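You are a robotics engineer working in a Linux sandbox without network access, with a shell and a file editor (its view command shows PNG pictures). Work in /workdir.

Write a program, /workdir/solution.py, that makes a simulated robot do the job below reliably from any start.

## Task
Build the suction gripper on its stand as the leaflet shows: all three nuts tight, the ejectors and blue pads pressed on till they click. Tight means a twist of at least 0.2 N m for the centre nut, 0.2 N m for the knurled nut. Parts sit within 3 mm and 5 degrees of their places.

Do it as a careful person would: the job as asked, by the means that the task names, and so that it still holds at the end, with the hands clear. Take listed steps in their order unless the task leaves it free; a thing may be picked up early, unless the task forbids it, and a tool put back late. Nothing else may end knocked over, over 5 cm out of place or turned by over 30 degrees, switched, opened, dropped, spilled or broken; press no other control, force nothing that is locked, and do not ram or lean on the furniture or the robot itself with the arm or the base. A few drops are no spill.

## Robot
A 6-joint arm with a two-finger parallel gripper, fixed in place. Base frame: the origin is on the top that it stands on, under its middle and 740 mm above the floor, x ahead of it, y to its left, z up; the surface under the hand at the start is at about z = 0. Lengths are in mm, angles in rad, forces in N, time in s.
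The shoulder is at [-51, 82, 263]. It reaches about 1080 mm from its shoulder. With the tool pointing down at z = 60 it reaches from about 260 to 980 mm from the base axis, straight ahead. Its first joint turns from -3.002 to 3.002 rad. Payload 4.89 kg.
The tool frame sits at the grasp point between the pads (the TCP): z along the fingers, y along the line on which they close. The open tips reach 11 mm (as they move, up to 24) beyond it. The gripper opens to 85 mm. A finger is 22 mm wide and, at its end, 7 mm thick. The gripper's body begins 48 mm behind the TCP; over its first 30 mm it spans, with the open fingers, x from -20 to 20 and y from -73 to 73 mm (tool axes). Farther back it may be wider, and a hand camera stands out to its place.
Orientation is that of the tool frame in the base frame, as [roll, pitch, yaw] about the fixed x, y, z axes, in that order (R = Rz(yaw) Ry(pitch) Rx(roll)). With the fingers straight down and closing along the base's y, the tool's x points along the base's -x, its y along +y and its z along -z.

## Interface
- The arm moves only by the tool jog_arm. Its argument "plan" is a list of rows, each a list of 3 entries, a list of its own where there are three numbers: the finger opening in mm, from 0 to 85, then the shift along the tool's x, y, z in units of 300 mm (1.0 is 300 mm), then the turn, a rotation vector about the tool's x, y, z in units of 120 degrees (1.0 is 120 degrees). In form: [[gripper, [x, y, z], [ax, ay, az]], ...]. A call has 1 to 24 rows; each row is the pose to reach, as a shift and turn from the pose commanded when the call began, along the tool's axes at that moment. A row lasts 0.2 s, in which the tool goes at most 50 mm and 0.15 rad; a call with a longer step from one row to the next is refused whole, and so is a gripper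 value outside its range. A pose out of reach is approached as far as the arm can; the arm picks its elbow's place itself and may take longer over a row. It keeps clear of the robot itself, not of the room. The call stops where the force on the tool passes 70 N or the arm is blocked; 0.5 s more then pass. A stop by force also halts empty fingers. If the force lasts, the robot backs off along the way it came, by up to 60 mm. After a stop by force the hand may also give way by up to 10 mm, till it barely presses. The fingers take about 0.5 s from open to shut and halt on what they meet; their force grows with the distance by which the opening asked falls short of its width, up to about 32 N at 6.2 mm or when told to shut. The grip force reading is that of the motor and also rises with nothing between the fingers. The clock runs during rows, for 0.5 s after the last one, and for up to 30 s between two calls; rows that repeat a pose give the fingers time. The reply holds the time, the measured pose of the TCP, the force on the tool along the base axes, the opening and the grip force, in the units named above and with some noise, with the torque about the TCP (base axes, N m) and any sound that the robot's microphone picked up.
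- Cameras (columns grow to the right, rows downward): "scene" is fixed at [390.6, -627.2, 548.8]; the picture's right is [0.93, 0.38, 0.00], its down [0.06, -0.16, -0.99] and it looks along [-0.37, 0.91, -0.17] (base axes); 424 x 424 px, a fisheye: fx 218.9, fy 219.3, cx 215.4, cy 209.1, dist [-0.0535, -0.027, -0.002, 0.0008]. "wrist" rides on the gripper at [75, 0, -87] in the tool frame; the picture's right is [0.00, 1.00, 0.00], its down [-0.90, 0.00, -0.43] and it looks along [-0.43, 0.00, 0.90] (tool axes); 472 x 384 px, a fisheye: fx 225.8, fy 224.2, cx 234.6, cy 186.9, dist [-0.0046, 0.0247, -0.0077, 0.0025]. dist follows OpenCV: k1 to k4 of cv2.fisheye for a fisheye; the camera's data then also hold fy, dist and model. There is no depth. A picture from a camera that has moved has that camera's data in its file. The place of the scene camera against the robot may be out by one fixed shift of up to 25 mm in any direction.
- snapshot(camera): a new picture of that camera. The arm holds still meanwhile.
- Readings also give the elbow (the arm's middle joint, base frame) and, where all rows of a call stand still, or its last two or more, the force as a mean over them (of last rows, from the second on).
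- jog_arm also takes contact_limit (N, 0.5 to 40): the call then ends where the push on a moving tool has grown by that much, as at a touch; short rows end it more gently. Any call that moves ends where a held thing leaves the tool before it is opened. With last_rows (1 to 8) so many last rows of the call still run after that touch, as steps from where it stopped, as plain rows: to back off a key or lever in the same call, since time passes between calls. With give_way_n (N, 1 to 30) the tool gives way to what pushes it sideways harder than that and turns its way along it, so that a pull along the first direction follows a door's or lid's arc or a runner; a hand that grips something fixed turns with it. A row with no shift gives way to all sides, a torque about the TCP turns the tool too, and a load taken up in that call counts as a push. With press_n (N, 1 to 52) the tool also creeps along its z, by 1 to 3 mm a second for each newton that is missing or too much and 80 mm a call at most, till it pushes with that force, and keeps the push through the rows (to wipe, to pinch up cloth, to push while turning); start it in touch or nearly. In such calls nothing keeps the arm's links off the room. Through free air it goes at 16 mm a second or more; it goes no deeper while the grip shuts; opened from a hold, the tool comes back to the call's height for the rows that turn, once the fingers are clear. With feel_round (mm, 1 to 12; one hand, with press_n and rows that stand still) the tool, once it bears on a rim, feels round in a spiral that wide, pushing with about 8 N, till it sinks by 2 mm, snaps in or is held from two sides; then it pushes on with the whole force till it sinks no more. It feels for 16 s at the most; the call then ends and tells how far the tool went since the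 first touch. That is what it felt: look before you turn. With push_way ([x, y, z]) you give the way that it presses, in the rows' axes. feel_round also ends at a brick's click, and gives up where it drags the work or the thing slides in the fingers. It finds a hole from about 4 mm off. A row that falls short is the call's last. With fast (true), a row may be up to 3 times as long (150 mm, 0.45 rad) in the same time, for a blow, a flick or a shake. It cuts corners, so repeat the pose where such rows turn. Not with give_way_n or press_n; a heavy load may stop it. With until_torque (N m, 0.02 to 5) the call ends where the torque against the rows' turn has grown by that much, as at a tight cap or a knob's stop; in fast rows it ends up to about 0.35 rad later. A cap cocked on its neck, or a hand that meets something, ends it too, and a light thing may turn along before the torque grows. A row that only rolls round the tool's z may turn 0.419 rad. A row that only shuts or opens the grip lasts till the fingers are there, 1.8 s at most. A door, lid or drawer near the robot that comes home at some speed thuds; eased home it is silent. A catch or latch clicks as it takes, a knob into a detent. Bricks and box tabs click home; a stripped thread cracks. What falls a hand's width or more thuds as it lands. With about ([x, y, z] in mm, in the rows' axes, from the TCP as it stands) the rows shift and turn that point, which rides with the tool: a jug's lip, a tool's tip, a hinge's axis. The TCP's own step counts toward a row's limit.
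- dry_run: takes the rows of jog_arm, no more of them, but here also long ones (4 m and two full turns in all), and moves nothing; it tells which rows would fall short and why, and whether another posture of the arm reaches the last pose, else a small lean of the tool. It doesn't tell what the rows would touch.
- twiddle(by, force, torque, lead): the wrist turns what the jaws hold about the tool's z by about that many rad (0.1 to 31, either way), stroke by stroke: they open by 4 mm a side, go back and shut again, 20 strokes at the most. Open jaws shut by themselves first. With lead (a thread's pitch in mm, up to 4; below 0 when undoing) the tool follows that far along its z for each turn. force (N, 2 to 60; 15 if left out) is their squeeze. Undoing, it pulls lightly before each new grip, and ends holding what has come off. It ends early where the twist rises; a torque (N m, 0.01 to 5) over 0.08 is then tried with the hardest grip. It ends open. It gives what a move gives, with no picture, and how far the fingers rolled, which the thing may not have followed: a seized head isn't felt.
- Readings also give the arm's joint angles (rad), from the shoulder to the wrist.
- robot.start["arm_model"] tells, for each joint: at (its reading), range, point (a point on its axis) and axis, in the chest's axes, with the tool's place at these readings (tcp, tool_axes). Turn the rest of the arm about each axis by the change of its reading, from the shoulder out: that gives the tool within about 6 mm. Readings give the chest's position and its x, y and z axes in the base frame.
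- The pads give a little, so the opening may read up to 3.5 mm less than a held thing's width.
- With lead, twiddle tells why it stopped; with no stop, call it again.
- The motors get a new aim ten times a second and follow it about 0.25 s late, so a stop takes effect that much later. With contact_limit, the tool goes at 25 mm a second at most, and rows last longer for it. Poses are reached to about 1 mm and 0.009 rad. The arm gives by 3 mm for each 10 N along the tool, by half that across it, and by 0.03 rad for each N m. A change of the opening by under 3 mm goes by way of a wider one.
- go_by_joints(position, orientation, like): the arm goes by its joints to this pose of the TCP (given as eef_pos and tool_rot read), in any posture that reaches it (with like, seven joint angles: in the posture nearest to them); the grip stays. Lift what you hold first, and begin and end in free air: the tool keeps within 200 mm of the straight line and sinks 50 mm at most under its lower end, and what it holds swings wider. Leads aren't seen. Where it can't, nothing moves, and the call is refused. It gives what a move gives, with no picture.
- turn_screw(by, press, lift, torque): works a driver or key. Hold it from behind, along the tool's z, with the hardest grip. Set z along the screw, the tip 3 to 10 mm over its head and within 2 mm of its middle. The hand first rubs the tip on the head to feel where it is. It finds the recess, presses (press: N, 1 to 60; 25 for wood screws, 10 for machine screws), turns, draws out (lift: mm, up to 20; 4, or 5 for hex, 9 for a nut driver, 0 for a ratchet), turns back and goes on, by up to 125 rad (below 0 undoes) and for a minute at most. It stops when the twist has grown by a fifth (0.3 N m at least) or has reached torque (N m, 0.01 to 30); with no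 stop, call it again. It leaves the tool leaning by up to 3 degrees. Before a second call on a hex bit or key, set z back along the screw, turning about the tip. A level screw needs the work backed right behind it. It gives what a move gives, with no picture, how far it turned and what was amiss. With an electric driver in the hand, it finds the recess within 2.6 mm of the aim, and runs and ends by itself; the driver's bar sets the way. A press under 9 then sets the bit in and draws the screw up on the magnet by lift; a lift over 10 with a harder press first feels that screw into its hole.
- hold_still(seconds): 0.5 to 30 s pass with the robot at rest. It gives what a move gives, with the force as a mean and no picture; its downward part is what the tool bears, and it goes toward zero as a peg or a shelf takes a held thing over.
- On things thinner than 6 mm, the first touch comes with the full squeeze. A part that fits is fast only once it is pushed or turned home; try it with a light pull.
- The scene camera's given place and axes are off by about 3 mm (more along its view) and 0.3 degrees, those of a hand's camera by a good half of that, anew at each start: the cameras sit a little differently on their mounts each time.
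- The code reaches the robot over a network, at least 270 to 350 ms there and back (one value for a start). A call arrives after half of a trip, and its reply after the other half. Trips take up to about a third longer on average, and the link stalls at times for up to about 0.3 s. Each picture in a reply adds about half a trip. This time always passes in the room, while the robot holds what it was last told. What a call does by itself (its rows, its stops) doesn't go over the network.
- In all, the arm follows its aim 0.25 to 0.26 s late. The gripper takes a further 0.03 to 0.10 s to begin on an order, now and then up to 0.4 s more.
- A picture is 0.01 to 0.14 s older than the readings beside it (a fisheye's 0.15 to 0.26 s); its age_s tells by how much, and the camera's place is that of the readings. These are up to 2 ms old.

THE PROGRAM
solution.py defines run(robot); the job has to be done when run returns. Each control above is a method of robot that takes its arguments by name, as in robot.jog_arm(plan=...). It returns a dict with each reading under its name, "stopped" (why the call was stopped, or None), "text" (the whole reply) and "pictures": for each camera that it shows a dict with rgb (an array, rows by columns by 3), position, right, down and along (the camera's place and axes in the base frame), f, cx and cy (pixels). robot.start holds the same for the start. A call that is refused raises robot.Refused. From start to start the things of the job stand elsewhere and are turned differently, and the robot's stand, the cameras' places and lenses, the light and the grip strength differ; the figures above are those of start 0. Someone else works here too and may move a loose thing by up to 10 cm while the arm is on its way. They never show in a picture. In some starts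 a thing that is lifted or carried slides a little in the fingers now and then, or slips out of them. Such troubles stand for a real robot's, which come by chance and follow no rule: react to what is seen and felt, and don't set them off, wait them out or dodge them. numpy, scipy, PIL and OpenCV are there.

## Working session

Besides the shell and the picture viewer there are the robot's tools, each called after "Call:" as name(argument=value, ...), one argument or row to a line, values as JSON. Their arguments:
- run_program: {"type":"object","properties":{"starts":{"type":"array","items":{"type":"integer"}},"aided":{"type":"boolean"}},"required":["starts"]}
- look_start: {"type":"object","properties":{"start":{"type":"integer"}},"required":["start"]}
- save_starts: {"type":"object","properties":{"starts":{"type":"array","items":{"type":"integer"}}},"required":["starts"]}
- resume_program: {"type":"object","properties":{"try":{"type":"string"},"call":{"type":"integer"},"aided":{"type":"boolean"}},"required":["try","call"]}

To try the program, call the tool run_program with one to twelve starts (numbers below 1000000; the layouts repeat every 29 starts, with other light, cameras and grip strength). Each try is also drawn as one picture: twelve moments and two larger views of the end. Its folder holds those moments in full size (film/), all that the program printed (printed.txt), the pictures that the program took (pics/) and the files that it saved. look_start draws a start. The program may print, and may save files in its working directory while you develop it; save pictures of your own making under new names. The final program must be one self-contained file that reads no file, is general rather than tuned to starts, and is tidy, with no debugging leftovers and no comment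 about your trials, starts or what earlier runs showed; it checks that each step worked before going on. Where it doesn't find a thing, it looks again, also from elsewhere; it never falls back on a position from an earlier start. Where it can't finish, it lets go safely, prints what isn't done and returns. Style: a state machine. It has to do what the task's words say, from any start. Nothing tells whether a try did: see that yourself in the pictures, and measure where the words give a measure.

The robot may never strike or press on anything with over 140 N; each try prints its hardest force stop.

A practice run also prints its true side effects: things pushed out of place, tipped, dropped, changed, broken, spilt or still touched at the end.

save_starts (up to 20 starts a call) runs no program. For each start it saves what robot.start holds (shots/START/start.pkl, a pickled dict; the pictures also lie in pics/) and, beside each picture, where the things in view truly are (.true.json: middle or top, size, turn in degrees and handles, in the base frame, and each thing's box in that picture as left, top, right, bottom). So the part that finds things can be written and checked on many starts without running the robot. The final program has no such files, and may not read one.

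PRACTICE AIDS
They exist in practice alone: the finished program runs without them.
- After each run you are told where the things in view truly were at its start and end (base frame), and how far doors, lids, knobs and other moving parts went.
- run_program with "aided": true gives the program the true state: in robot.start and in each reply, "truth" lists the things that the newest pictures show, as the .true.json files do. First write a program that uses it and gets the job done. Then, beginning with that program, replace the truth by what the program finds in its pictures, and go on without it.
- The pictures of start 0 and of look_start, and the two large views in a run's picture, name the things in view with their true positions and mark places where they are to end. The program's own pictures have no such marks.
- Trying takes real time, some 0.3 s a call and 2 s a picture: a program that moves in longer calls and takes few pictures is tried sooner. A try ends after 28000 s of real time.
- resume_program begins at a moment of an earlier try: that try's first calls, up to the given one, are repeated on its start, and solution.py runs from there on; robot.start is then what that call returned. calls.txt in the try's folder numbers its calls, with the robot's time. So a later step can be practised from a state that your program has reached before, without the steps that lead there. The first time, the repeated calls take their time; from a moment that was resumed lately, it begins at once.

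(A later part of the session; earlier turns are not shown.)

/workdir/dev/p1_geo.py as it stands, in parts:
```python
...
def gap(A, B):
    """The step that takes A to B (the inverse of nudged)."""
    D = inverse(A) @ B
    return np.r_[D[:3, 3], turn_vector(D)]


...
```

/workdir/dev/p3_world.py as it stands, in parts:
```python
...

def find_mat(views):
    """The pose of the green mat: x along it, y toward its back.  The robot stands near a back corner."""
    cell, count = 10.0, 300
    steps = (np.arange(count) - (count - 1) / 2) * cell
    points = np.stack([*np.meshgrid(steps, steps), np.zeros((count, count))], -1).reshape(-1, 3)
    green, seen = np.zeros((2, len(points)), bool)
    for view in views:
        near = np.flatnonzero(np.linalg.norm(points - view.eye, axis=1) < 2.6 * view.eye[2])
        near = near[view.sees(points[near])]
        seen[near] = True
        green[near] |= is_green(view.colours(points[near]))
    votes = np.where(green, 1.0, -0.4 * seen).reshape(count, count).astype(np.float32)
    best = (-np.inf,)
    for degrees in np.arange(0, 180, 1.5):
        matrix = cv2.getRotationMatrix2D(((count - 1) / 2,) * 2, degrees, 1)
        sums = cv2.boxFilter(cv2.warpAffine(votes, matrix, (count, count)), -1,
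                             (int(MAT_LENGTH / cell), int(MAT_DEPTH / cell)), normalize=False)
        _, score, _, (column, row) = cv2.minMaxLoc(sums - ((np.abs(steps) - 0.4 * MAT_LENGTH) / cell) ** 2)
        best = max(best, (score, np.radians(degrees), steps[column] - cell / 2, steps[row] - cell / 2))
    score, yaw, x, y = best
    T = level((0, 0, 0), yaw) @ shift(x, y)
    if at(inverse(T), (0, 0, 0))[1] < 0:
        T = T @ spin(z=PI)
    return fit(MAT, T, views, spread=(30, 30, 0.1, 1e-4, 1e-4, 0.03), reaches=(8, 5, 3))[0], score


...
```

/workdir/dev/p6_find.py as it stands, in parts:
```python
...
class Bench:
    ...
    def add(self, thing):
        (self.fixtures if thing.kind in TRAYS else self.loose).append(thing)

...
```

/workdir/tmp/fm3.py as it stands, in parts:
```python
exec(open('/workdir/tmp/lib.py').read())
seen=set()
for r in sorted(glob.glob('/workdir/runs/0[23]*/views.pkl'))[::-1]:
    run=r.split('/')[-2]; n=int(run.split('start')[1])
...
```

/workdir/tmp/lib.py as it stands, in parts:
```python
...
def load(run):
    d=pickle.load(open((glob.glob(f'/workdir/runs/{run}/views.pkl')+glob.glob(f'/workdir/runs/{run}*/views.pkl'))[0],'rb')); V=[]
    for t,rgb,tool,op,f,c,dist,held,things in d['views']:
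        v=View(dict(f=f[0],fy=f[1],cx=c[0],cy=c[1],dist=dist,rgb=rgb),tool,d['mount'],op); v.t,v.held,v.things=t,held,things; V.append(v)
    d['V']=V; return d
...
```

```bash
cd /workdir && cat dev/p2_vision.py dev/p4_hand.py
```

```text
# -------------------------------------------------------------------- vision

ANY = (0, 0, 0)
LIGHT, PALE, DARK = (0.5, 0.3, 0.2), (0.7, -0.2, 0.4), (-0.25, -0.5, -0.25)
RED, GREEN, BLUE, GOLD = (0.5, -0.7, -0.1), (-1.0, 1.0, 0.0), (-0.3, -0.5, 0.8), (0.4, 0.3, -0.8)
DEEP_BLUE, HOLE, FAINT_HOLE = (-0.35, -0.6, 0.75), (-0.8, -0.1, -0.1), (-1.5, 0.0, -1.5)
GRAZING = 0.2


def circle(z, radius, x=0.0, y=0.0):
    """Points, tangents and outward directions."""
    count = int(np.clip(4 * radius, 14, 80))
    out = np.array([heading(2 * PI * i / count) for i in range(count)])
    return (x, y, z) + radius * out, np.cross(UP, out), out


def segment(begin, end):
    """Points and tangents."""
    begin, end = np.array(begin, float), np.array(end, float)
    length, along = np.linalg.norm(end - begin), unit(end - begin)
    steps = np.linspace(2, length - 2, int(np.clip(length / 2, 8, 60)))
    return begin + steps[:, None] * along, np.tile(along, (len(steps), 1))


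class Shape:
    """A solid and the edges that it shows.  A cue is the mix of red, green and
    blue in which the inner side of an edge is the brighter one."""

    def __init__(self, boxes=(), rods=()):
        self.solid = Solid(boxes, rods)
        self.tops, self.corners, self.flanks = np.zeros((0, 14)), np.zeros((0, 11)), np.zeros((0, 7))

    def skin(self):
        return self.solid.skin(7)

    @staticmethod
    def _rows(table, *columns):
        count = len(columns[0])
        return np.vstack([table, np.hstack([np.broadcast_to(c, (count, np.shape(c)[-1])) for c in columns])])

    def ring(self, z, radius, cue, x=0.0, y=0.0, wall=0.0, face=1):
        """A circle on a top face (or, at -1, a bottom face), with a wall of that height behind it."""
        self.tops = self._rows(self.tops, *circle(z, radius, x, y), cue, [wall, face])
        return self

    def line(self, begin, end, out, cue, wall=0.0):
        self.tops = self._rows(self.tops, *segment(begin, end), out, cue, [wall, 1])
        return self

    def rim(self, z, half_x, half_y, cue, wall=0.0):
        """A rectangle round a top face, with a wall of that height under it."""
        for s in (-1, 1):
            self.line((s * half_x, -half_y, z), (s * half_x, half_y, z), (s, 0, 0), cue, wall)
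            self.line((-half_x, s * half_y, z), (half_x, s * half_y, z), (0, s, 0), cue, wall)
        return self

    def flank(self, z0, z1, radius, cue, x=0.0, y=0.0):
        """The two sides of an upright rod."""
        heights = np.linspace(z0, z1, max(3, int((z1 - z0) / 1.5)))
        self.flanks = self._rows(self.flanks, np.outer(heights, UP) + (x, y, 0), [radius], cue)
        return self

    def silhouette(self, cue, pieces, rises=(-1.0, 1.0)):
        """The outline of these pieces of the solid, for the lines of sight that rise within that range."""
        for i in pieces:
            (x, y, z), half = self.solid.middle[i], self.solid.half[i]
            if i >= self.solid.rods:
                corners = [circle(z + s * half[2], half[0], x, y)[:2] for s in (-1, 1)]
                if half[2] > 3:
                    self.flank(z - half[2] + 1, z + half[2] - 1, half[0], cue, x, y)
            else:
                ends = [np.array(signs) for signs in itertools.product((-1, 1), repeat=3)]
                corners = [segment(a * half + (x, y, z), b * half + (x, y, z))
                           for a, b in itertools.combinations(ends, 2) if a @ b == 1]
            for points, along in corners:
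                self.corners = self._rows(self.corners, points, along, cue, rises)
        return self

    def _top_edges(self, eye, pixel):
        """A wall that faces the eye has a foot, and a crease that may not show;
        the two are left out where they blur into one."""
        rows = self.tops[unit(eye - self.tops[:, :3])[:, 2] * self.tops[:, 13] > GRAZING]
        (wall, face), sight = rows[:, 12:].T, eye - rows[:, :3]
        rows = np.c_[rows[:, :12], np.ones(len(rows))]
        facing = (sight * rows[:, 6:9]).sum(1)
        width = wall * facing / np.hypot(facing, sight[:, 2]) / np.linalg.norm(sight, axis=1) / pixel
        feet, creases = rows[width > 2.8], rows[width > 2.8]
        feet[:, 2] -= (wall * face)[width > 2.8]
        creases[:, 9:] = 0
        return [rows[width < 0.5], feet, creases]

    def _flank_edges(self, eye):
        toward = (eye - self.flanks[:, :3]) * (1, 1, 0)
        ratio = self.flanks[:, 3:4] / np.maximum(np.linalg.norm(toward, axis=1, keepdims=True), 1e-6)
        seen = ratio[:, 0] < 0.4
        flanks, toward, ratio = self.flanks[seen], unit(toward[seen]), ratio[seen]
        for side in (-1, 1):
            out = ratio * toward + side * np.sqrt(1 - ratio ** 2) * np.cross(UP, toward)
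            yield np.column_stack([flanks[:, :3] + flanks[:, 3:4] * out, 0 * out + UP,
                                   out, flanks[:, 4:], np.ones(len(out))])

    def _silhouette_edges(self, eye):
        rises = unit(eye - self.corners[:, :3])[:, 2]
        corners = self.corners[(self.corners[:, 9] <= rises) & (rises <= self.corners[:, 10])]
        points = corners[:, :3]
        out = unit(np.cross(corners[:, 3:6], eye - points))
        left, right = (self.solid.covers(points + s * out, eye) for s in (-0.1, 0.1))
        out[right] *= -1
        return np.column_stack([corners[:, :6], out, corners[:, 6:9], np.ones(len(out))])[left != right]

    def edges(self, eye, pixel):
        """Rows of point, tangent, outward direction, cue and whether the edge has to show."""
        return np.vstack([*self._top_edges(eye, pixel), *self._flank_edges(eye), self._silhouette_edges(eye)])


def given_pose(picture):
    axes = np.column_stack([picture[k] for k in ("right", "down", "along")])
    return pose(picture["position"], Rotation.from_matrix(axes).as_matrix())


class View:
    """One fisheye picture, taken at this tool pose.  mount is the camera's pose on the tool."""

    def __init__(self, picture, tool, mount, opening):
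        self.focal = np.array([picture["f"], picture["fy"]])
        self.centre = np.array([picture["cx"], picture["cy"]])
        self.dist = np.array(picture["dist"])
        self.rgb = np.asarray(picture["rgb"], np.uint8)
        self.tool, self.opening, self.gain = tool, opening, 1.0
        self.remount(mount)
        self._slopes = None

    def remount(self, mount):
        self.pose = self.tool @ mount
        self.eye = self.pose[:3, 3]
        self.clear = np.zeros(self.rgb.shape[:2], np.uint8)
        cv2.circle(self.clear, tuple(int(c) for c in self.centre), self.rgb.shape[1] // 2 - 2, 1, -1)
        self.clear &= self.beside([(gripper_solid(self.opening), self.tool)])
        self.clear = cv2.erode(self.clear, np.ones((7, 7)), borderValue=0).astype(bool)

    def beside(self, others):
        """A mask of the pixels that show none of these."""
        mask = np.ones(self.rgb.shape[:2], np.uint8)
        for solid, T in others:
            for skin in solid.skins(20):
                cv2.fillConvexPoly(mask, cv2.convexHull(np.int32(self.project(at(T, skin)) + 0.5)), 0)
        return mask

    def _stretch(self, angle):
        square, k = angle * angle, self.dist
        return 1 + square * (k[0] + square * (k[1] + square * (k[2] + square * k[3])))

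    def project(self, points, camera=None):
        camera = self.pose if camera is None else camera
        q = (points - camera[:3, 3]) @ camera[:3, :3]
        radius = np.maximum(np.hypot(q[..., 0], q[..., 1]), 1e-9)
        angle = np.minimum(np.arctan2(radius, q[..., 2]), 1.45)
        scale = angle * self._stretch(angle) / radius
        return self.centre + self.focal * q[..., :2] * scale[..., None]

    def rays(self, pixels):
        xy = (np.asarray(pixels, float) - self.centre) / self.focal
        radius = angle = np.maximum(np.linalg.norm(xy, axis=-1, keepdims=True), 1e-9)
        for _ in range(8):
            angle = radius / self._stretch(angle)
        return np.concatenate([xy * np.sin(angle) / radius, np.cos(angle)], -1) @ self.pose[:3, :3].T

    def on_plane(self, pixels, height):
        rays = self.rays(pixels)
        return self.eye + rays * (height - self.eye[2]) / np.minimum(rays[..., 2:], -1e-3)

    def sees(self, points, others=()):
        """Which points are in the picture and behind neither the gripper nor others."""
        pixels = np.clip(np.int32(self.project(points) + 0.5), 0, np.array(self.clear.shape[::-1]) - 1)
        seen = self.clear[pixels[..., 1], pixels[..., 0]]
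        for solid, T in others:
            back = inverse(T)
            local, eye = at(back, points[seen]), at(back, self.eye)
            near = np.linalg.norm(np.cross(unit(local - eye), eye), axis=1) < solid.radius + 2
            if near.any():
                near[near] = solid.hides(local[near], eye)
                seen[seen] = ~near
        return seen

    def colours(self, points):
        return self.sample(self.rgb, self.project(points)).astype(float)

    @staticmethod
    def sample(image, pixels):
        count = pixels.size // 2
        grid = np.resize(pixels.astype(np.float32), (count // 256 + 1, 256, 2))
        values = cv2.remap(image, grid, None, cv2.INTER_CUBIC, borderMode=cv2.BORDER_REPLICATE)
        return values.reshape(-1, 3)[:count].reshape(*pixels.shape[:-1], 3)

    def contrast(self, pixels, normals, cues):
        """Edge strength at pixels (n, m, 2) across normals (n, 2), in grey levels a pixel."""
        if self._slopes is None:
            smooth = cv2.GaussianBlur(self.rgb.astype(np.float32), (0, 0), 0.5)
            self._slopes = [cv2.Scharr(smooth, -1, *d, scale=1 / 32) for d in ((1, 0), (0, 1))]
        slope = self.gain * sum(self.sample(s, pixels) * normals[:, None, i, None] for i, s in enumerate(self._slopes))
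        return np.where(cues.any(1)[:, None], -np.einsum("nmc,nc->nm", slope, cues),
                        np.sqrt((slope ** 2).mean(2)))


class Outline:
    """The edges of a shape that one view should show, and where it shows them."""

    def __init__(self, shape, T, view, others=()):
        rows = shape.edges(at(inverse(T), view.eye), 1 / view.focal[0])
        rows = rows[view.sees(at(T, rows[:, :3]), [(shape.solid, T), *others])]
        self.view, self.points, self.cues, self.due = view, rows[:, :3], rows[:, 9:12], rows[:, 12] > 0
        self.pixels = view.project(at(T, self.points))
        along = unit(view.project(at(T, self.points + 0.2 * rows[:, 3:6])) - self.pixels)
        out = view.project(at(T, self.points + 0.2 * rows[:, 6:9])) - self.pixels
        normals = along[:, ::-1] * (1, -1)
        self.normals = normals * np.where((normals * out).sum(1) < 0, -1, 1)[:, None]
        self.found, self.weights = self.pixels, np.zeros(len(rows))

    def search(self, reach):
        """Looks that many pixels to each side of every point for its edge."""
        if not len(self.points):
            return self
        pitch = 0.25 if reach < 2.5 else 0.5
        steps = np.arange(-reach - 0.5, reach + 0.51, pitch)
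        strength = self.view.contrast(self.pixels[:, None] + steps[:, None] * self.normals[:, None],
                                      self.normals, self.cues)
        before, here, after = strength[:, :-2], strength[:, 1:-1], strength[:, 2:]
        peaks = np.where((here >= before) & (here > after), np.maximum(here, 0), 0)
        best = (peaks * np.exp(-0.7 * (steps[1:-1] / reach) ** 2)).argmax(1)
        rows = np.arange(len(best))
        before, here, after = before[rows, best], here[rows, best], after[rows, best]
        fine = np.clip(0.5 * (after - before) / np.maximum(2 * here - before - after, 1e-6), -1, 1)
        self.found = self.pixels + (steps[1:-1][best] + pitch * fine)[:, None] * self.normals
        self.weights = np.clip((peaks[rows, best] - 2.5) / 8, 0, 1)
        return self

    def best_shift(self, reach):
        """The share of the outline that meets edges at the best shift within reach, and that shift in pixels."""
        steps = np.arange(-reach, reach + 1, 1.5)
        shifts, due = np.stack(np.meshgrid(steps, steps), -1).reshape(-1, 2), np.flatnonzero(self.due)[::2]
        if len(due) < 6:
            return 0.0, shifts[0]
        strength = self.view.contrast(self.pixels[due, None] + shifts, self.normals[due], self.cues[due])
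        shares = np.clip(strength / 10, -0.3, 1).sum(0) / max(len(due), 12)
        return shares.max(), shifts[shares.argmax()]

    def misses(self, T, camera=None):
        return ((self.view.project(at(T, self.points), camera) - self.found) * self.normals).sum(-1)

    def slopes(self, T, pivot):
        """How the misses change with each of the six steps of a pivot that carries T."""
        moved = np.array([at(pivot @ step @ inverse(pivot) @ T, self.points) for step in SMALL_STEPS])
        return ((self.view.project(moved) - self.pixels) * self.normals).sum(-1).T / SMALL


SMALL = FIXED = 1e-5
SMALL_STEPS = [nudged(np.eye(4), step) for step in SMALL * np.eye(6)]
LOOSE = np.array([20, 20, 20, 0.3, 0.3, 0.3])


def solve(misses, slopes, weights, scale, off, spread):
    """The step that best cancels the misses (pixels), discounting those beyond scale,
    for unknowns that stand at off and are expected within spread of zero."""
    stiffness = (0.5 / np.asarray(spread, float)) ** 2
    step = np.zeros(len(off))
    for _ in range(5):
        trust = weights / (1 + ((misses + slopes @ step) / scale) ** 2) ** 2
        step = -np.linalg.solve(slopes.T @ (trust[:, None] * slopes) + np.diag(stiffness),
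                                slopes.T @ (trust * misses) + stiffness * off)
    return step


def fit(shape, T, views, others=(), spread=LOOSE, reaches=(5, 3, 2, 1.5), pivot=None):
    """The pose near T at which the shape's edges lie on those in the views, and the share
    of its edges found there.  spread is the play in the axes of the pivot, level if not given."""
    pivot = anchor = level(T[:3, 3], yaw_of(T)) if pivot is None else pivot
    carried = inverse(pivot) @ T
    for reach in reaches:
        outlines = [Outline(shape, T, view, others).search(reach) for view in views]
        weights = np.concatenate([o.weights for o in outlines])
        if weights.sum() < 6:
            return T, 0.0
        misses = np.concatenate([o.misses(T) for o in outlines])
        slopes = np.vstack([o.slopes(T, pivot) for o in outlines])
        pivot = nudged(pivot, solve(misses, slopes, weights, 0.55 * reach, gap(anchor, pivot), spread))
        T = pivot @ carried
    hits = np.concatenate([(np.minimum(2 * o.weights, 1) * (np.abs(o.misses(T)) < 0.8))[o.due] for o in outlines])
    return T, hits.sum() / max(len(hits), 25)


def calibrate(shape, T, views, mount):
    """The camera's pose on the tool and the pose of a level shape, from views of it."""
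    first_mount, first_T = mount, T
    spread = np.array([5, 5, 6, 0.006, 0.006, 0.006, 20, 20, FIXED, FIXED, FIXED, 0.2])
    for reach in (8, 6, 4, 3, 2, 1.5, 1.5):
        outlines = [Outline(shape, T, view).search(reach) for view in views]
        misses = np.concatenate([o.misses(T) for o in outlines])
        by_mount = [np.concatenate([o.misses(T, o.view.pose @ step) for o in outlines]) for step in SMALL_STEPS]
        slopes = np.hstack([(np.array(by_mount) - misses).T / SMALL, np.vstack([o.slopes(T, T) for o in outlines])])
        weights = np.concatenate([o.weights for o in outlines])
        step = solve(misses, slopes, weights, 0.55 * reach, np.r_[gap(first_mount, mount), gap(first_T, T)], spread)
        mount, T = nudged(mount, step[:6]), nudged(T, step[6:])
        for view in views:
            view.remount(mount)
    return mount, T, np.average(np.abs(misses) < 0.8, weights=weights)


# -------------------------------------------------------------------- motion

def between(A, B, step=45.0, angle=0.135):
    """Poses on the straight way from A (left out) to B."""
    way, vector = B[:3, 3] - A[:3, 3], gap(A, B)[3:]
    count = int(max(np.linalg.norm(way) / step, np.linalg.norm(vector) / angle)) + 1
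    return [pose(A[:3, 3] + way * f, A[:3, :3] @ turn(vector * f))
            for f in np.arange(1, count + 1) / count]


WARNINGS = ("out of reach", "leant on something")
WOBBLE = [spin(*[angle] * 3) for angle in (0.014, -0.011, 0.008, -0.005, 0.003, -0.0015, 0)]


class Hand:
    """The robot's controls in terms of poses.  T is the measured pose of the tool
    and aim the commanded one; sure tells whether aim is known exactly."""

    def __init__(self, robot):
        self.robot = robot
        self.opening, self.snapped = 85.0, False
        self.note(robot.start, lost=True)
        self.sightings = []
        self.mount = inverse(self.T) @ given_pose(robot.start["pictures"]["wrist"])

    def note(self, reply, lost=False):
        self.reply = reply
        self.T = pose(reply["eef_pos"], Rotation.from_euler("xyz", reply["tool_rot"]).as_matrix())
        self.width = reply["width"]
        self.listen(reply)
        if lost:
            self.aim, self.sure = self.T, False
        return reply

    def listen(self, reply):
        sounds = [line for line in reply.get("text", "").splitlines() if line.startswith("heard")]
        self.snapped |= any("snap" in sound or "click" in sound for sound in sounds)

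    def rows(self, poses):
        steps = [gap(self.aim, T) for T in poses]
        return [[float(self.opening), (s[:3] / 300).tolist(), (s[3:] / (2 * PI / 3)).tolist()]
                for s in steps]

    def follow(self, poses, **options):
        """Goes through the poses; returns why it was stopped, or None."""
        while poses:
            count = 1
            while count < min(24, len(poses)) and np.linalg.norm(gap(self.aim, poses[count])[3:]) < 2.7:
                count += 1
            batch, poses = poses[:count], poses[count:]
            reply = self.robot.jog_arm(plan=self.rows(batch), **options)
            stop = reply["stopped"] or next((words for words in WARNINGS if words in reply["text"]), None)
            self.aim = batch[-1]
            self.note(reply, lost=bool(stop))
            if stop:
                return stop
        return None

    def line(self, T, step=45.0, **options):
        return self.follow(between(self.aim, T, step), **options)

    def feel(self, T, limit, step=2.5):
        """Goes slowly to T; tells whether it touched something on the way."""
        return self.line(T, step, contact_limit=limit) is not None

    def settle(self, T, tolerance):
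        """Goes to T and shakes the joints loose till the tool stands within that tolerance sideways."""
        self.resync()
        poses = between(self.aim, T, 12.0)
        for shaken in range(3):
            stop, off = self.follow(poses), gap(T, self.T)[:2]
            if stop or np.linalg.norm(off) < tolerance:
                return
            poses = [T @ shift(*-0.8 * off * shaken) @ wobble for wobble in WOBBLE]

    def resync(self):
        """Makes the commanded pose known again; the tool has to be in free air."""
        if not self.sure:
            with contextlib.suppress(self.robot.Refused):
                self.swing(self.aim, self.reply["joint angles"])

    def swing(self, T, joints):
        """Goes to T by the joints, in the posture nearest to those."""
        angles = Rotation.from_matrix(T[:3, :3]).as_euler("xyz")
        self.note(self.robot.go_by_joints(position=T[:3, 3].tolist(), orientation=angles.tolist(), like=list(joints)))
        self.aim, self.sure = T, True

    def press(self, force, rows, **options):
        """Pushes along the tool, giving way sideways or feeling round."""
        options = options or {"give_way_n": 1.5}
        self.note(self.robot.jog_arm(plan=self.rows([self.aim] * rows), press_n=force, **options), lost=True)

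    def twiddle(self, by, **options):
        return self.note(self.robot.twiddle(by=by, **options), lost=True)

    def grip(self, opening):
        self.opening = float(np.clip(opening, 0, 85))
        self.follow([self.aim])

    def view(self, picture):
        """A picture's own data give the pose of its moment, apart from two fixed shifts
        against the readings: one in the tool's axes and one in the base's."""
        given = given_pose(picture)
        self.sightings.append((self.T, given))
        tools, cameras = np.array(self.sightings[:14]).transpose(1, 0, 2, 3)
        terms = np.vstack([np.hstack([T[:3, :3], np.eye(3)]) for T in tools] + [0.1 * np.eye(6)[3:]])
        shifts = np.linalg.lstsq(terms, np.r_[(cameras - tools)[:, :3, 3].ravel(), 0, 0, 0], rcond=None)[0]
        twist = Rotation.from_matrix(tools[:, :3, :3].transpose(0, 2, 1) @ cameras[:, :3, :3]).mean()
        tool = shift(*-shifts[3:]) @ given @ inverse(pose(shifts[:3], twist.as_matrix()))
        return View(picture, tool, self.mount, self.width)

    def look(self):
        reply = self.robot.snapshot(camera="wrist")
        self.listen(reply)
        return self.view(reply["pictures"]["wrist"])
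```

```bash
cd /workdir && cat > tmp/fm4.py <<'E'
exec(open('/workdir/tmp/lib.py').read())
import inspect
src=open('/workdir/dev/p3_world.py').read(); i=src.index('def find_mat'); j=src.index('PANEL =')
base=src[i:j]
S=[];seen=set()
for r in sorted(glob.glob('/workdir/runs/0[23]*/views.pkl'))[::-1]:
    run=r.split('/')[-2]; n=int(run.split('start')[1])
    if n in seen: continue
    d=load(run); seen.add(n); V=d['V']
    S.append((n,d['mat'],V[:2]))
    if n==884: S+= [(n,d['mat'],[V[a] for a in c]) for c in ((0,1,2),(1,2,3),(2,3),(0,3))]
for neg,rng in eval(sys.argv[1]):
    exec(base.replace('-0.4 * seen',f'-{neg} * seen').replace('2.6 * view',f'{rng} * view'))
    E=[(n,gap(m,find_mat(V)[0])[[0,1,5]]) for n,m,V in S]
    A=np.abs([e for n,e in E]); print(neg,rng,np.median(A,0),[(n,e) for n,e in E if np.hypot(*e[:2])>30 or abs(e[2])>0.04],flush=True)
E
export OMP_NUM_THREADS=1; python3 tmp/fm4.py "[(0.2,2.6),(0.1,2.6),(0.4,3.5)]" & python3 tmp/fm4.py "[(0.2,3.5),(0.1,3.5),(0.15,4.5)]"; wait
```

```text
0.2 2.6 [6.77 1.2  0.  ] [(884, array([-47.22, -31.85,  -0.2 ])), (872, array([-39.03,  -0.56,   0.  ])), (588, array([51.16, -1.41,  0.01])), (21, array([-24.26, -55.38,  -0.12]))]
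0.2 3.5 [6.77 1.2  0.  ] [(884, array([-47.22, -31.85,  -0.2 ])), (872, array([-39.03,  -0.56,   0.  ])), (588, array([51.16, -1.41,  0.01])), (21, array([-24.26, -55.38,  -0.12]))]
0.1 2.6 [6.77 1.16 0.  ] [(884, array([-43.92,   0.97,  -0.01])), (872, array([-39.03,  -0.56,   0.  ])), (588, array([51.16, -1.41,  0.01])), (21, array([-24.26, -55.38,  -0.12]))]
0.1 3.5 [6.77 1.16 0.  ] [(884, array([-43.92,   0.97,  -0.01])), (872, array([-39.03,  -0.56,   0.  ])), (588, array([51.16, -1.41,  0.01])), (21, array([-24.26, -55.38,  -0.12]))]
0.4 3.5 [6.78 1.27 0.  ] [(884, array([ -93.52, -125.79,   -0.43])), (884, array([-119.13, -128.7 ,   -0.37])), (879, array([-10.53, -47.34,  -0.11])), (872, array([-39.03,  -0.56,   0.  ])), (588, array([51.16, -1.41,  0.01]))]
0.15 4.5 [6.77 1.22 0.  ] [(884, array([-41.95, -21.74,  -0.19])), (872, array([-39.03,  -0.56,   0.  ])), (588, array([51.16, -1.41,  0.01])), (21, array([-24.26, -55.38,  -0.12]))]
```

```bash
cd /workdir && sed -i 's/-0.4 \* seen/-0.15 * seen/' dev/p3_world.py && for r in 871 874 879 886; do echo "== $r"; grep -v "is on" runs/034_start$r/printed.txt | cut -c1-110 | head -14; done; cat tmp/w.sh; cat dev/dbg.py
```

```text
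== 871
197 INJECT ejector at [-259. -108.   41.]
202 put_aside: the ejector slipped out of the fingers
387 pick: the fingers met something beside the cross beam
411 pick: the fingers met something beside the cross beam
526 INJECT centre nut at [-279.  181.   22.]
531 put_aside: the centre nut slipped out of the fingers
1880 the ejector is nowhere to be seen
not done: ejector, pad, pad, pad, pad, pad, pad, pad, pad
== 874
233 INJECT ejector at [143. 130.  41.]
238 put_aside: the ejector slipped out of the fingers
606 put_on: the pad plate slipped out of the fingers
631 INJECT pad plate at [-104.   22.  154.]
636 put_on: the pad plate slipped out of the fingers
1178 pick: the pad plate slipped out of the fingers
1460 INJECT knurled nut at [-238.   12.  102.]
1465 put_on: the knurled nut slipped out of the fingers
1521 put_on: the knurled nut slipped out of the fingers
1564 pick: the knurled nut slipped out of the fingers
1570 INJECT drag tilt 180
1592 dragged the knurled nut toward the open
1641 put_aside: the knurled nut slipped out of the fingers
2062 pick: the pad isn't where it was
== 879
168 pick: the pad plate slipped out of the fingers
311 put_aside: the pad plate has turned in the fingers
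347 INJECT flange adapter at [-51.  18. 113.]
352 put_on: the flange adapter slipped out of the fingers
755 the flange adapter is nowhere to be seen
not done: flange adapter, cross beam, centre nut, pad plate, pad plate, knurled nut, knurled nut, ejector, eje
== 886
290 INJECT centre nut at [-207. -116.   71.]
295 put_on: the centre nut slipped out of the fingers
361 pick: the pad plate isn't where it was
375 pick: the centre nut isn't where it was
1233 put_on: the pad plate slipped out of the fingers
1316 put_on: the pad plate slipped out of the fingers
1357 pick: the pad plate slipped out of the fingers
1510 put_on: the pad plate slipped out of the fingers
2402 INJECT pad at [154. -64. 130.]
2407 put_on: the pad slipped out of the fingers
2423 INJECT drag tilt 73
2452 dragged the pad toward the open
the gripper is built
#!/bin/bash
# w.sh run_start t0 t1
awk -v a=$2 -v b=$3 '$1>=a && $1<=b' /workdir/runs/$1/log.txt | sed 's/array//g; s/np.float64//g; s/  */ /g; s/\[ /[/g; s/; the commanded pose.*//; s/worldlean/wl/' | cut -c1-${4:-170}


# ======== development only
import pickle, time as _time
STD=('time_s','eef_pos','tool_rot','wrist_force','mean force','moment','width','grip_force','joint angles','elbow','joints allow a turn about the tool\'s z of','chest position','chest axes')
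def run(robot):
    np.set_printoptions(precision=2,suppress=True,linewidth=200)
    J=Job(robot); H=J.hand; out=open('log.txt','w'); views=[]
    def log(*a): print(f"{H.reply['time_s']:7.1f}",*a,file=out,flush=True)
    def G(g): return np.r_[g[:3],np.degrees(g[3:])]
    def wrap_(obj,name,after,before=None):
        f=getattr(obj,name)
        def g(*a,**k):
            b=before(*a,**k) if before else None
            r=f(*a,**k); after(r,b,*a,**k); return r
        g.__name__=name; setattr(obj,name,g)
    def extra(r): return [l[:110] for l in r['text'].splitlines() if l.split(':')[0] not in STD]
    def noted(r,b,reply,**k):
        e=[l for l in extra(reply) if 'changed by as much' not in l and 'stops so far' not in l and 'hardest press' not in l]
        if 'leant' in reply.get('text',''): print(f"{H.reply['time_s']:.0f}",'LEANT',e[0])
        if e: log('    reply',e)
    wrap_(H,'note',noted)
    wrap_(H,'look',lambda v,b:(views.append((H.reply['time_s'],v.rgb,v.tool,v.opening,v.focal,v.centre,v.dist,J.held,[(t.kind.name,t.T) for t in J.bench.things()] if hasattr(J,'bench') else [])),log('    look',len(views)-1)))
    J.say=lambda t:(log('SAY',t),None if t.endswith(' is on') or t.startswith('found') or t.startswith('put the') else print(f"{H.reply['time_s']:.0f}",t[:70]))
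    truths=[]
    def snap_(camera,f=robot.snapshot):
        r=f(camera=camera); truths.append(r.get('truth')); return r
    robot.snapshot=snap_
    wrap_(J,'plan',lambda r,b,part,aside:log('plan',part.kind.name,part.T[:3,3],'tilt',round(np.degrees(tilt_of(part.T))),'aside',aside,r and ('cost %.1f sq %d flip %d open %d back %d worldlean %d'%(J.grasp.cost,J.grasp.square,J.grasp.flipped,J.grasp.opening,J.grasp.back,np.degrees(PI-tilt_of(part.T@J.grasp.tool))),'tip',at(J.grasp.tool,(0,0,tip_reach(J.grasp.width)))),'cpu %.1f'%(_time.process_time()-b)),lambda *a:_time.process_time())
    wrap_(J,'measure_hold',lambda r,b,**k:log('  hold q %.2f'%r[1],'change',G(gap(inverse(b),inverse(J.held))),'mid',middle_of(J.part.kind,J.held),'w',H.width),lambda **k:J.held)
    def pressed(r,b,force,rows,**k):
        s=J.seat
        if J.held is not None:
            g=G(gap(s.goal,H.T@J.held)); g[5]=wrap(g[5],360/s.kind.symmetry); T=H.T@J.held
            log('  press',force,k,'off',g[:3],'tilt %.1f yaw %.1f'%(np.degrees(tilt_of(T)),wrap(np.degrees(yaw_of(T)-yaw_of(s.goal)),360/s.kind.symmetry)),'F',s.goal[:3,:3].T@np.array(H.reply.get('mean force',H.reply['wrist_force']),float))
        else: log('  press',force,'tool',at(inverse(s.goal),H.T[:3,3]),np.array(H.reply.get('mean force',H.reply['wrist_force']),float))
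    wrap_(H,'press',pressed)
    wrap_(H,'settle',lambda r,b,T,tol:log('  settle',G(gap(T,H.T)),'%.1f s'%(H.reply['time_s']-b)),lambda *a:H.reply['time_s'])
    wrap_(H,'feel',lambda r,b,T,*l:log('  feel touched' if r else '  feel',gap(T,H.T)[:3]))
    wrap_(H,'grip',lambda r,b,o:log('  grip',round(o,1),H.width,np.array(H.reply.get('mean force',H.reply['wrist_force']),float)) if J.grasp and o<J.grasp.width-5 else None)
    wrap_(H,'twiddle',lambda r,b,by,**k:log('  twiddle',round(by,1),'tool',at(inverse(J.seat.goal),H.T[:3,3]),'w',H.width))
    wrap_(J,'seen_at_seat',lambda r,b:log('  height',None if r is None else round(gap(J.seat.goal,r)[2],2),'' if r is None else G(gap(J.seat.goal,r)),'checking' if J.seat.part is None else ''))
    wrap_(J,'measure_built',lambda r,b:log('  built',[(s.kind.name,G(gap(s.goal,s.T))) for s in J.seats if s.kind.leans and s.done]))
    def surveyed(r,b):
        log('mount',H.mount[:3,3],'stand',J.bench.fixtures[0].T[:3,3],np.degrees(yaw_of(J.bench.fixtures[0].T)),[t.kind.name for t in J.bench.fixtures])
        wrap_(J.grasper,'drag',lambda r,b,part,sh:log('drag',part.kind.name,part.T[:3,3],round(np.degrees(tilt_of(part.T))),r and (round(180-np.degrees(tilt_of(r[0]))),r[1],r[2],at(inverse(part.T)@r[0],(0,0,22)))))
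        wrap_(J.bench,'refresh',lambda r,b,part,v:log('  refresh',r,G(gap(b,part.T))),lambda part,v:part.T)
        wrap_(J.bench,'detect',lambda r,b,v:log('  detect',len(v),[(t.kind.name,t.T[:3,3],round(np.degrees(tilt_of(t.T)))) for t in J.bench.loose if t not in b]),lambda v:list(J.bench.loose))
    wrap_(J,'survey',surveyed)
    try: J.run()
    finally:
        log('cpu',_time.process_time())
        pickle.dump(dict(views=views,truths=truths,mount=H.mount,mat=J.bench.mat,leaflet=J.leaflet.T,start={k:v for k,v in robot.start.items() if k!='pictures'}),open('views.pkl','wb'))
```

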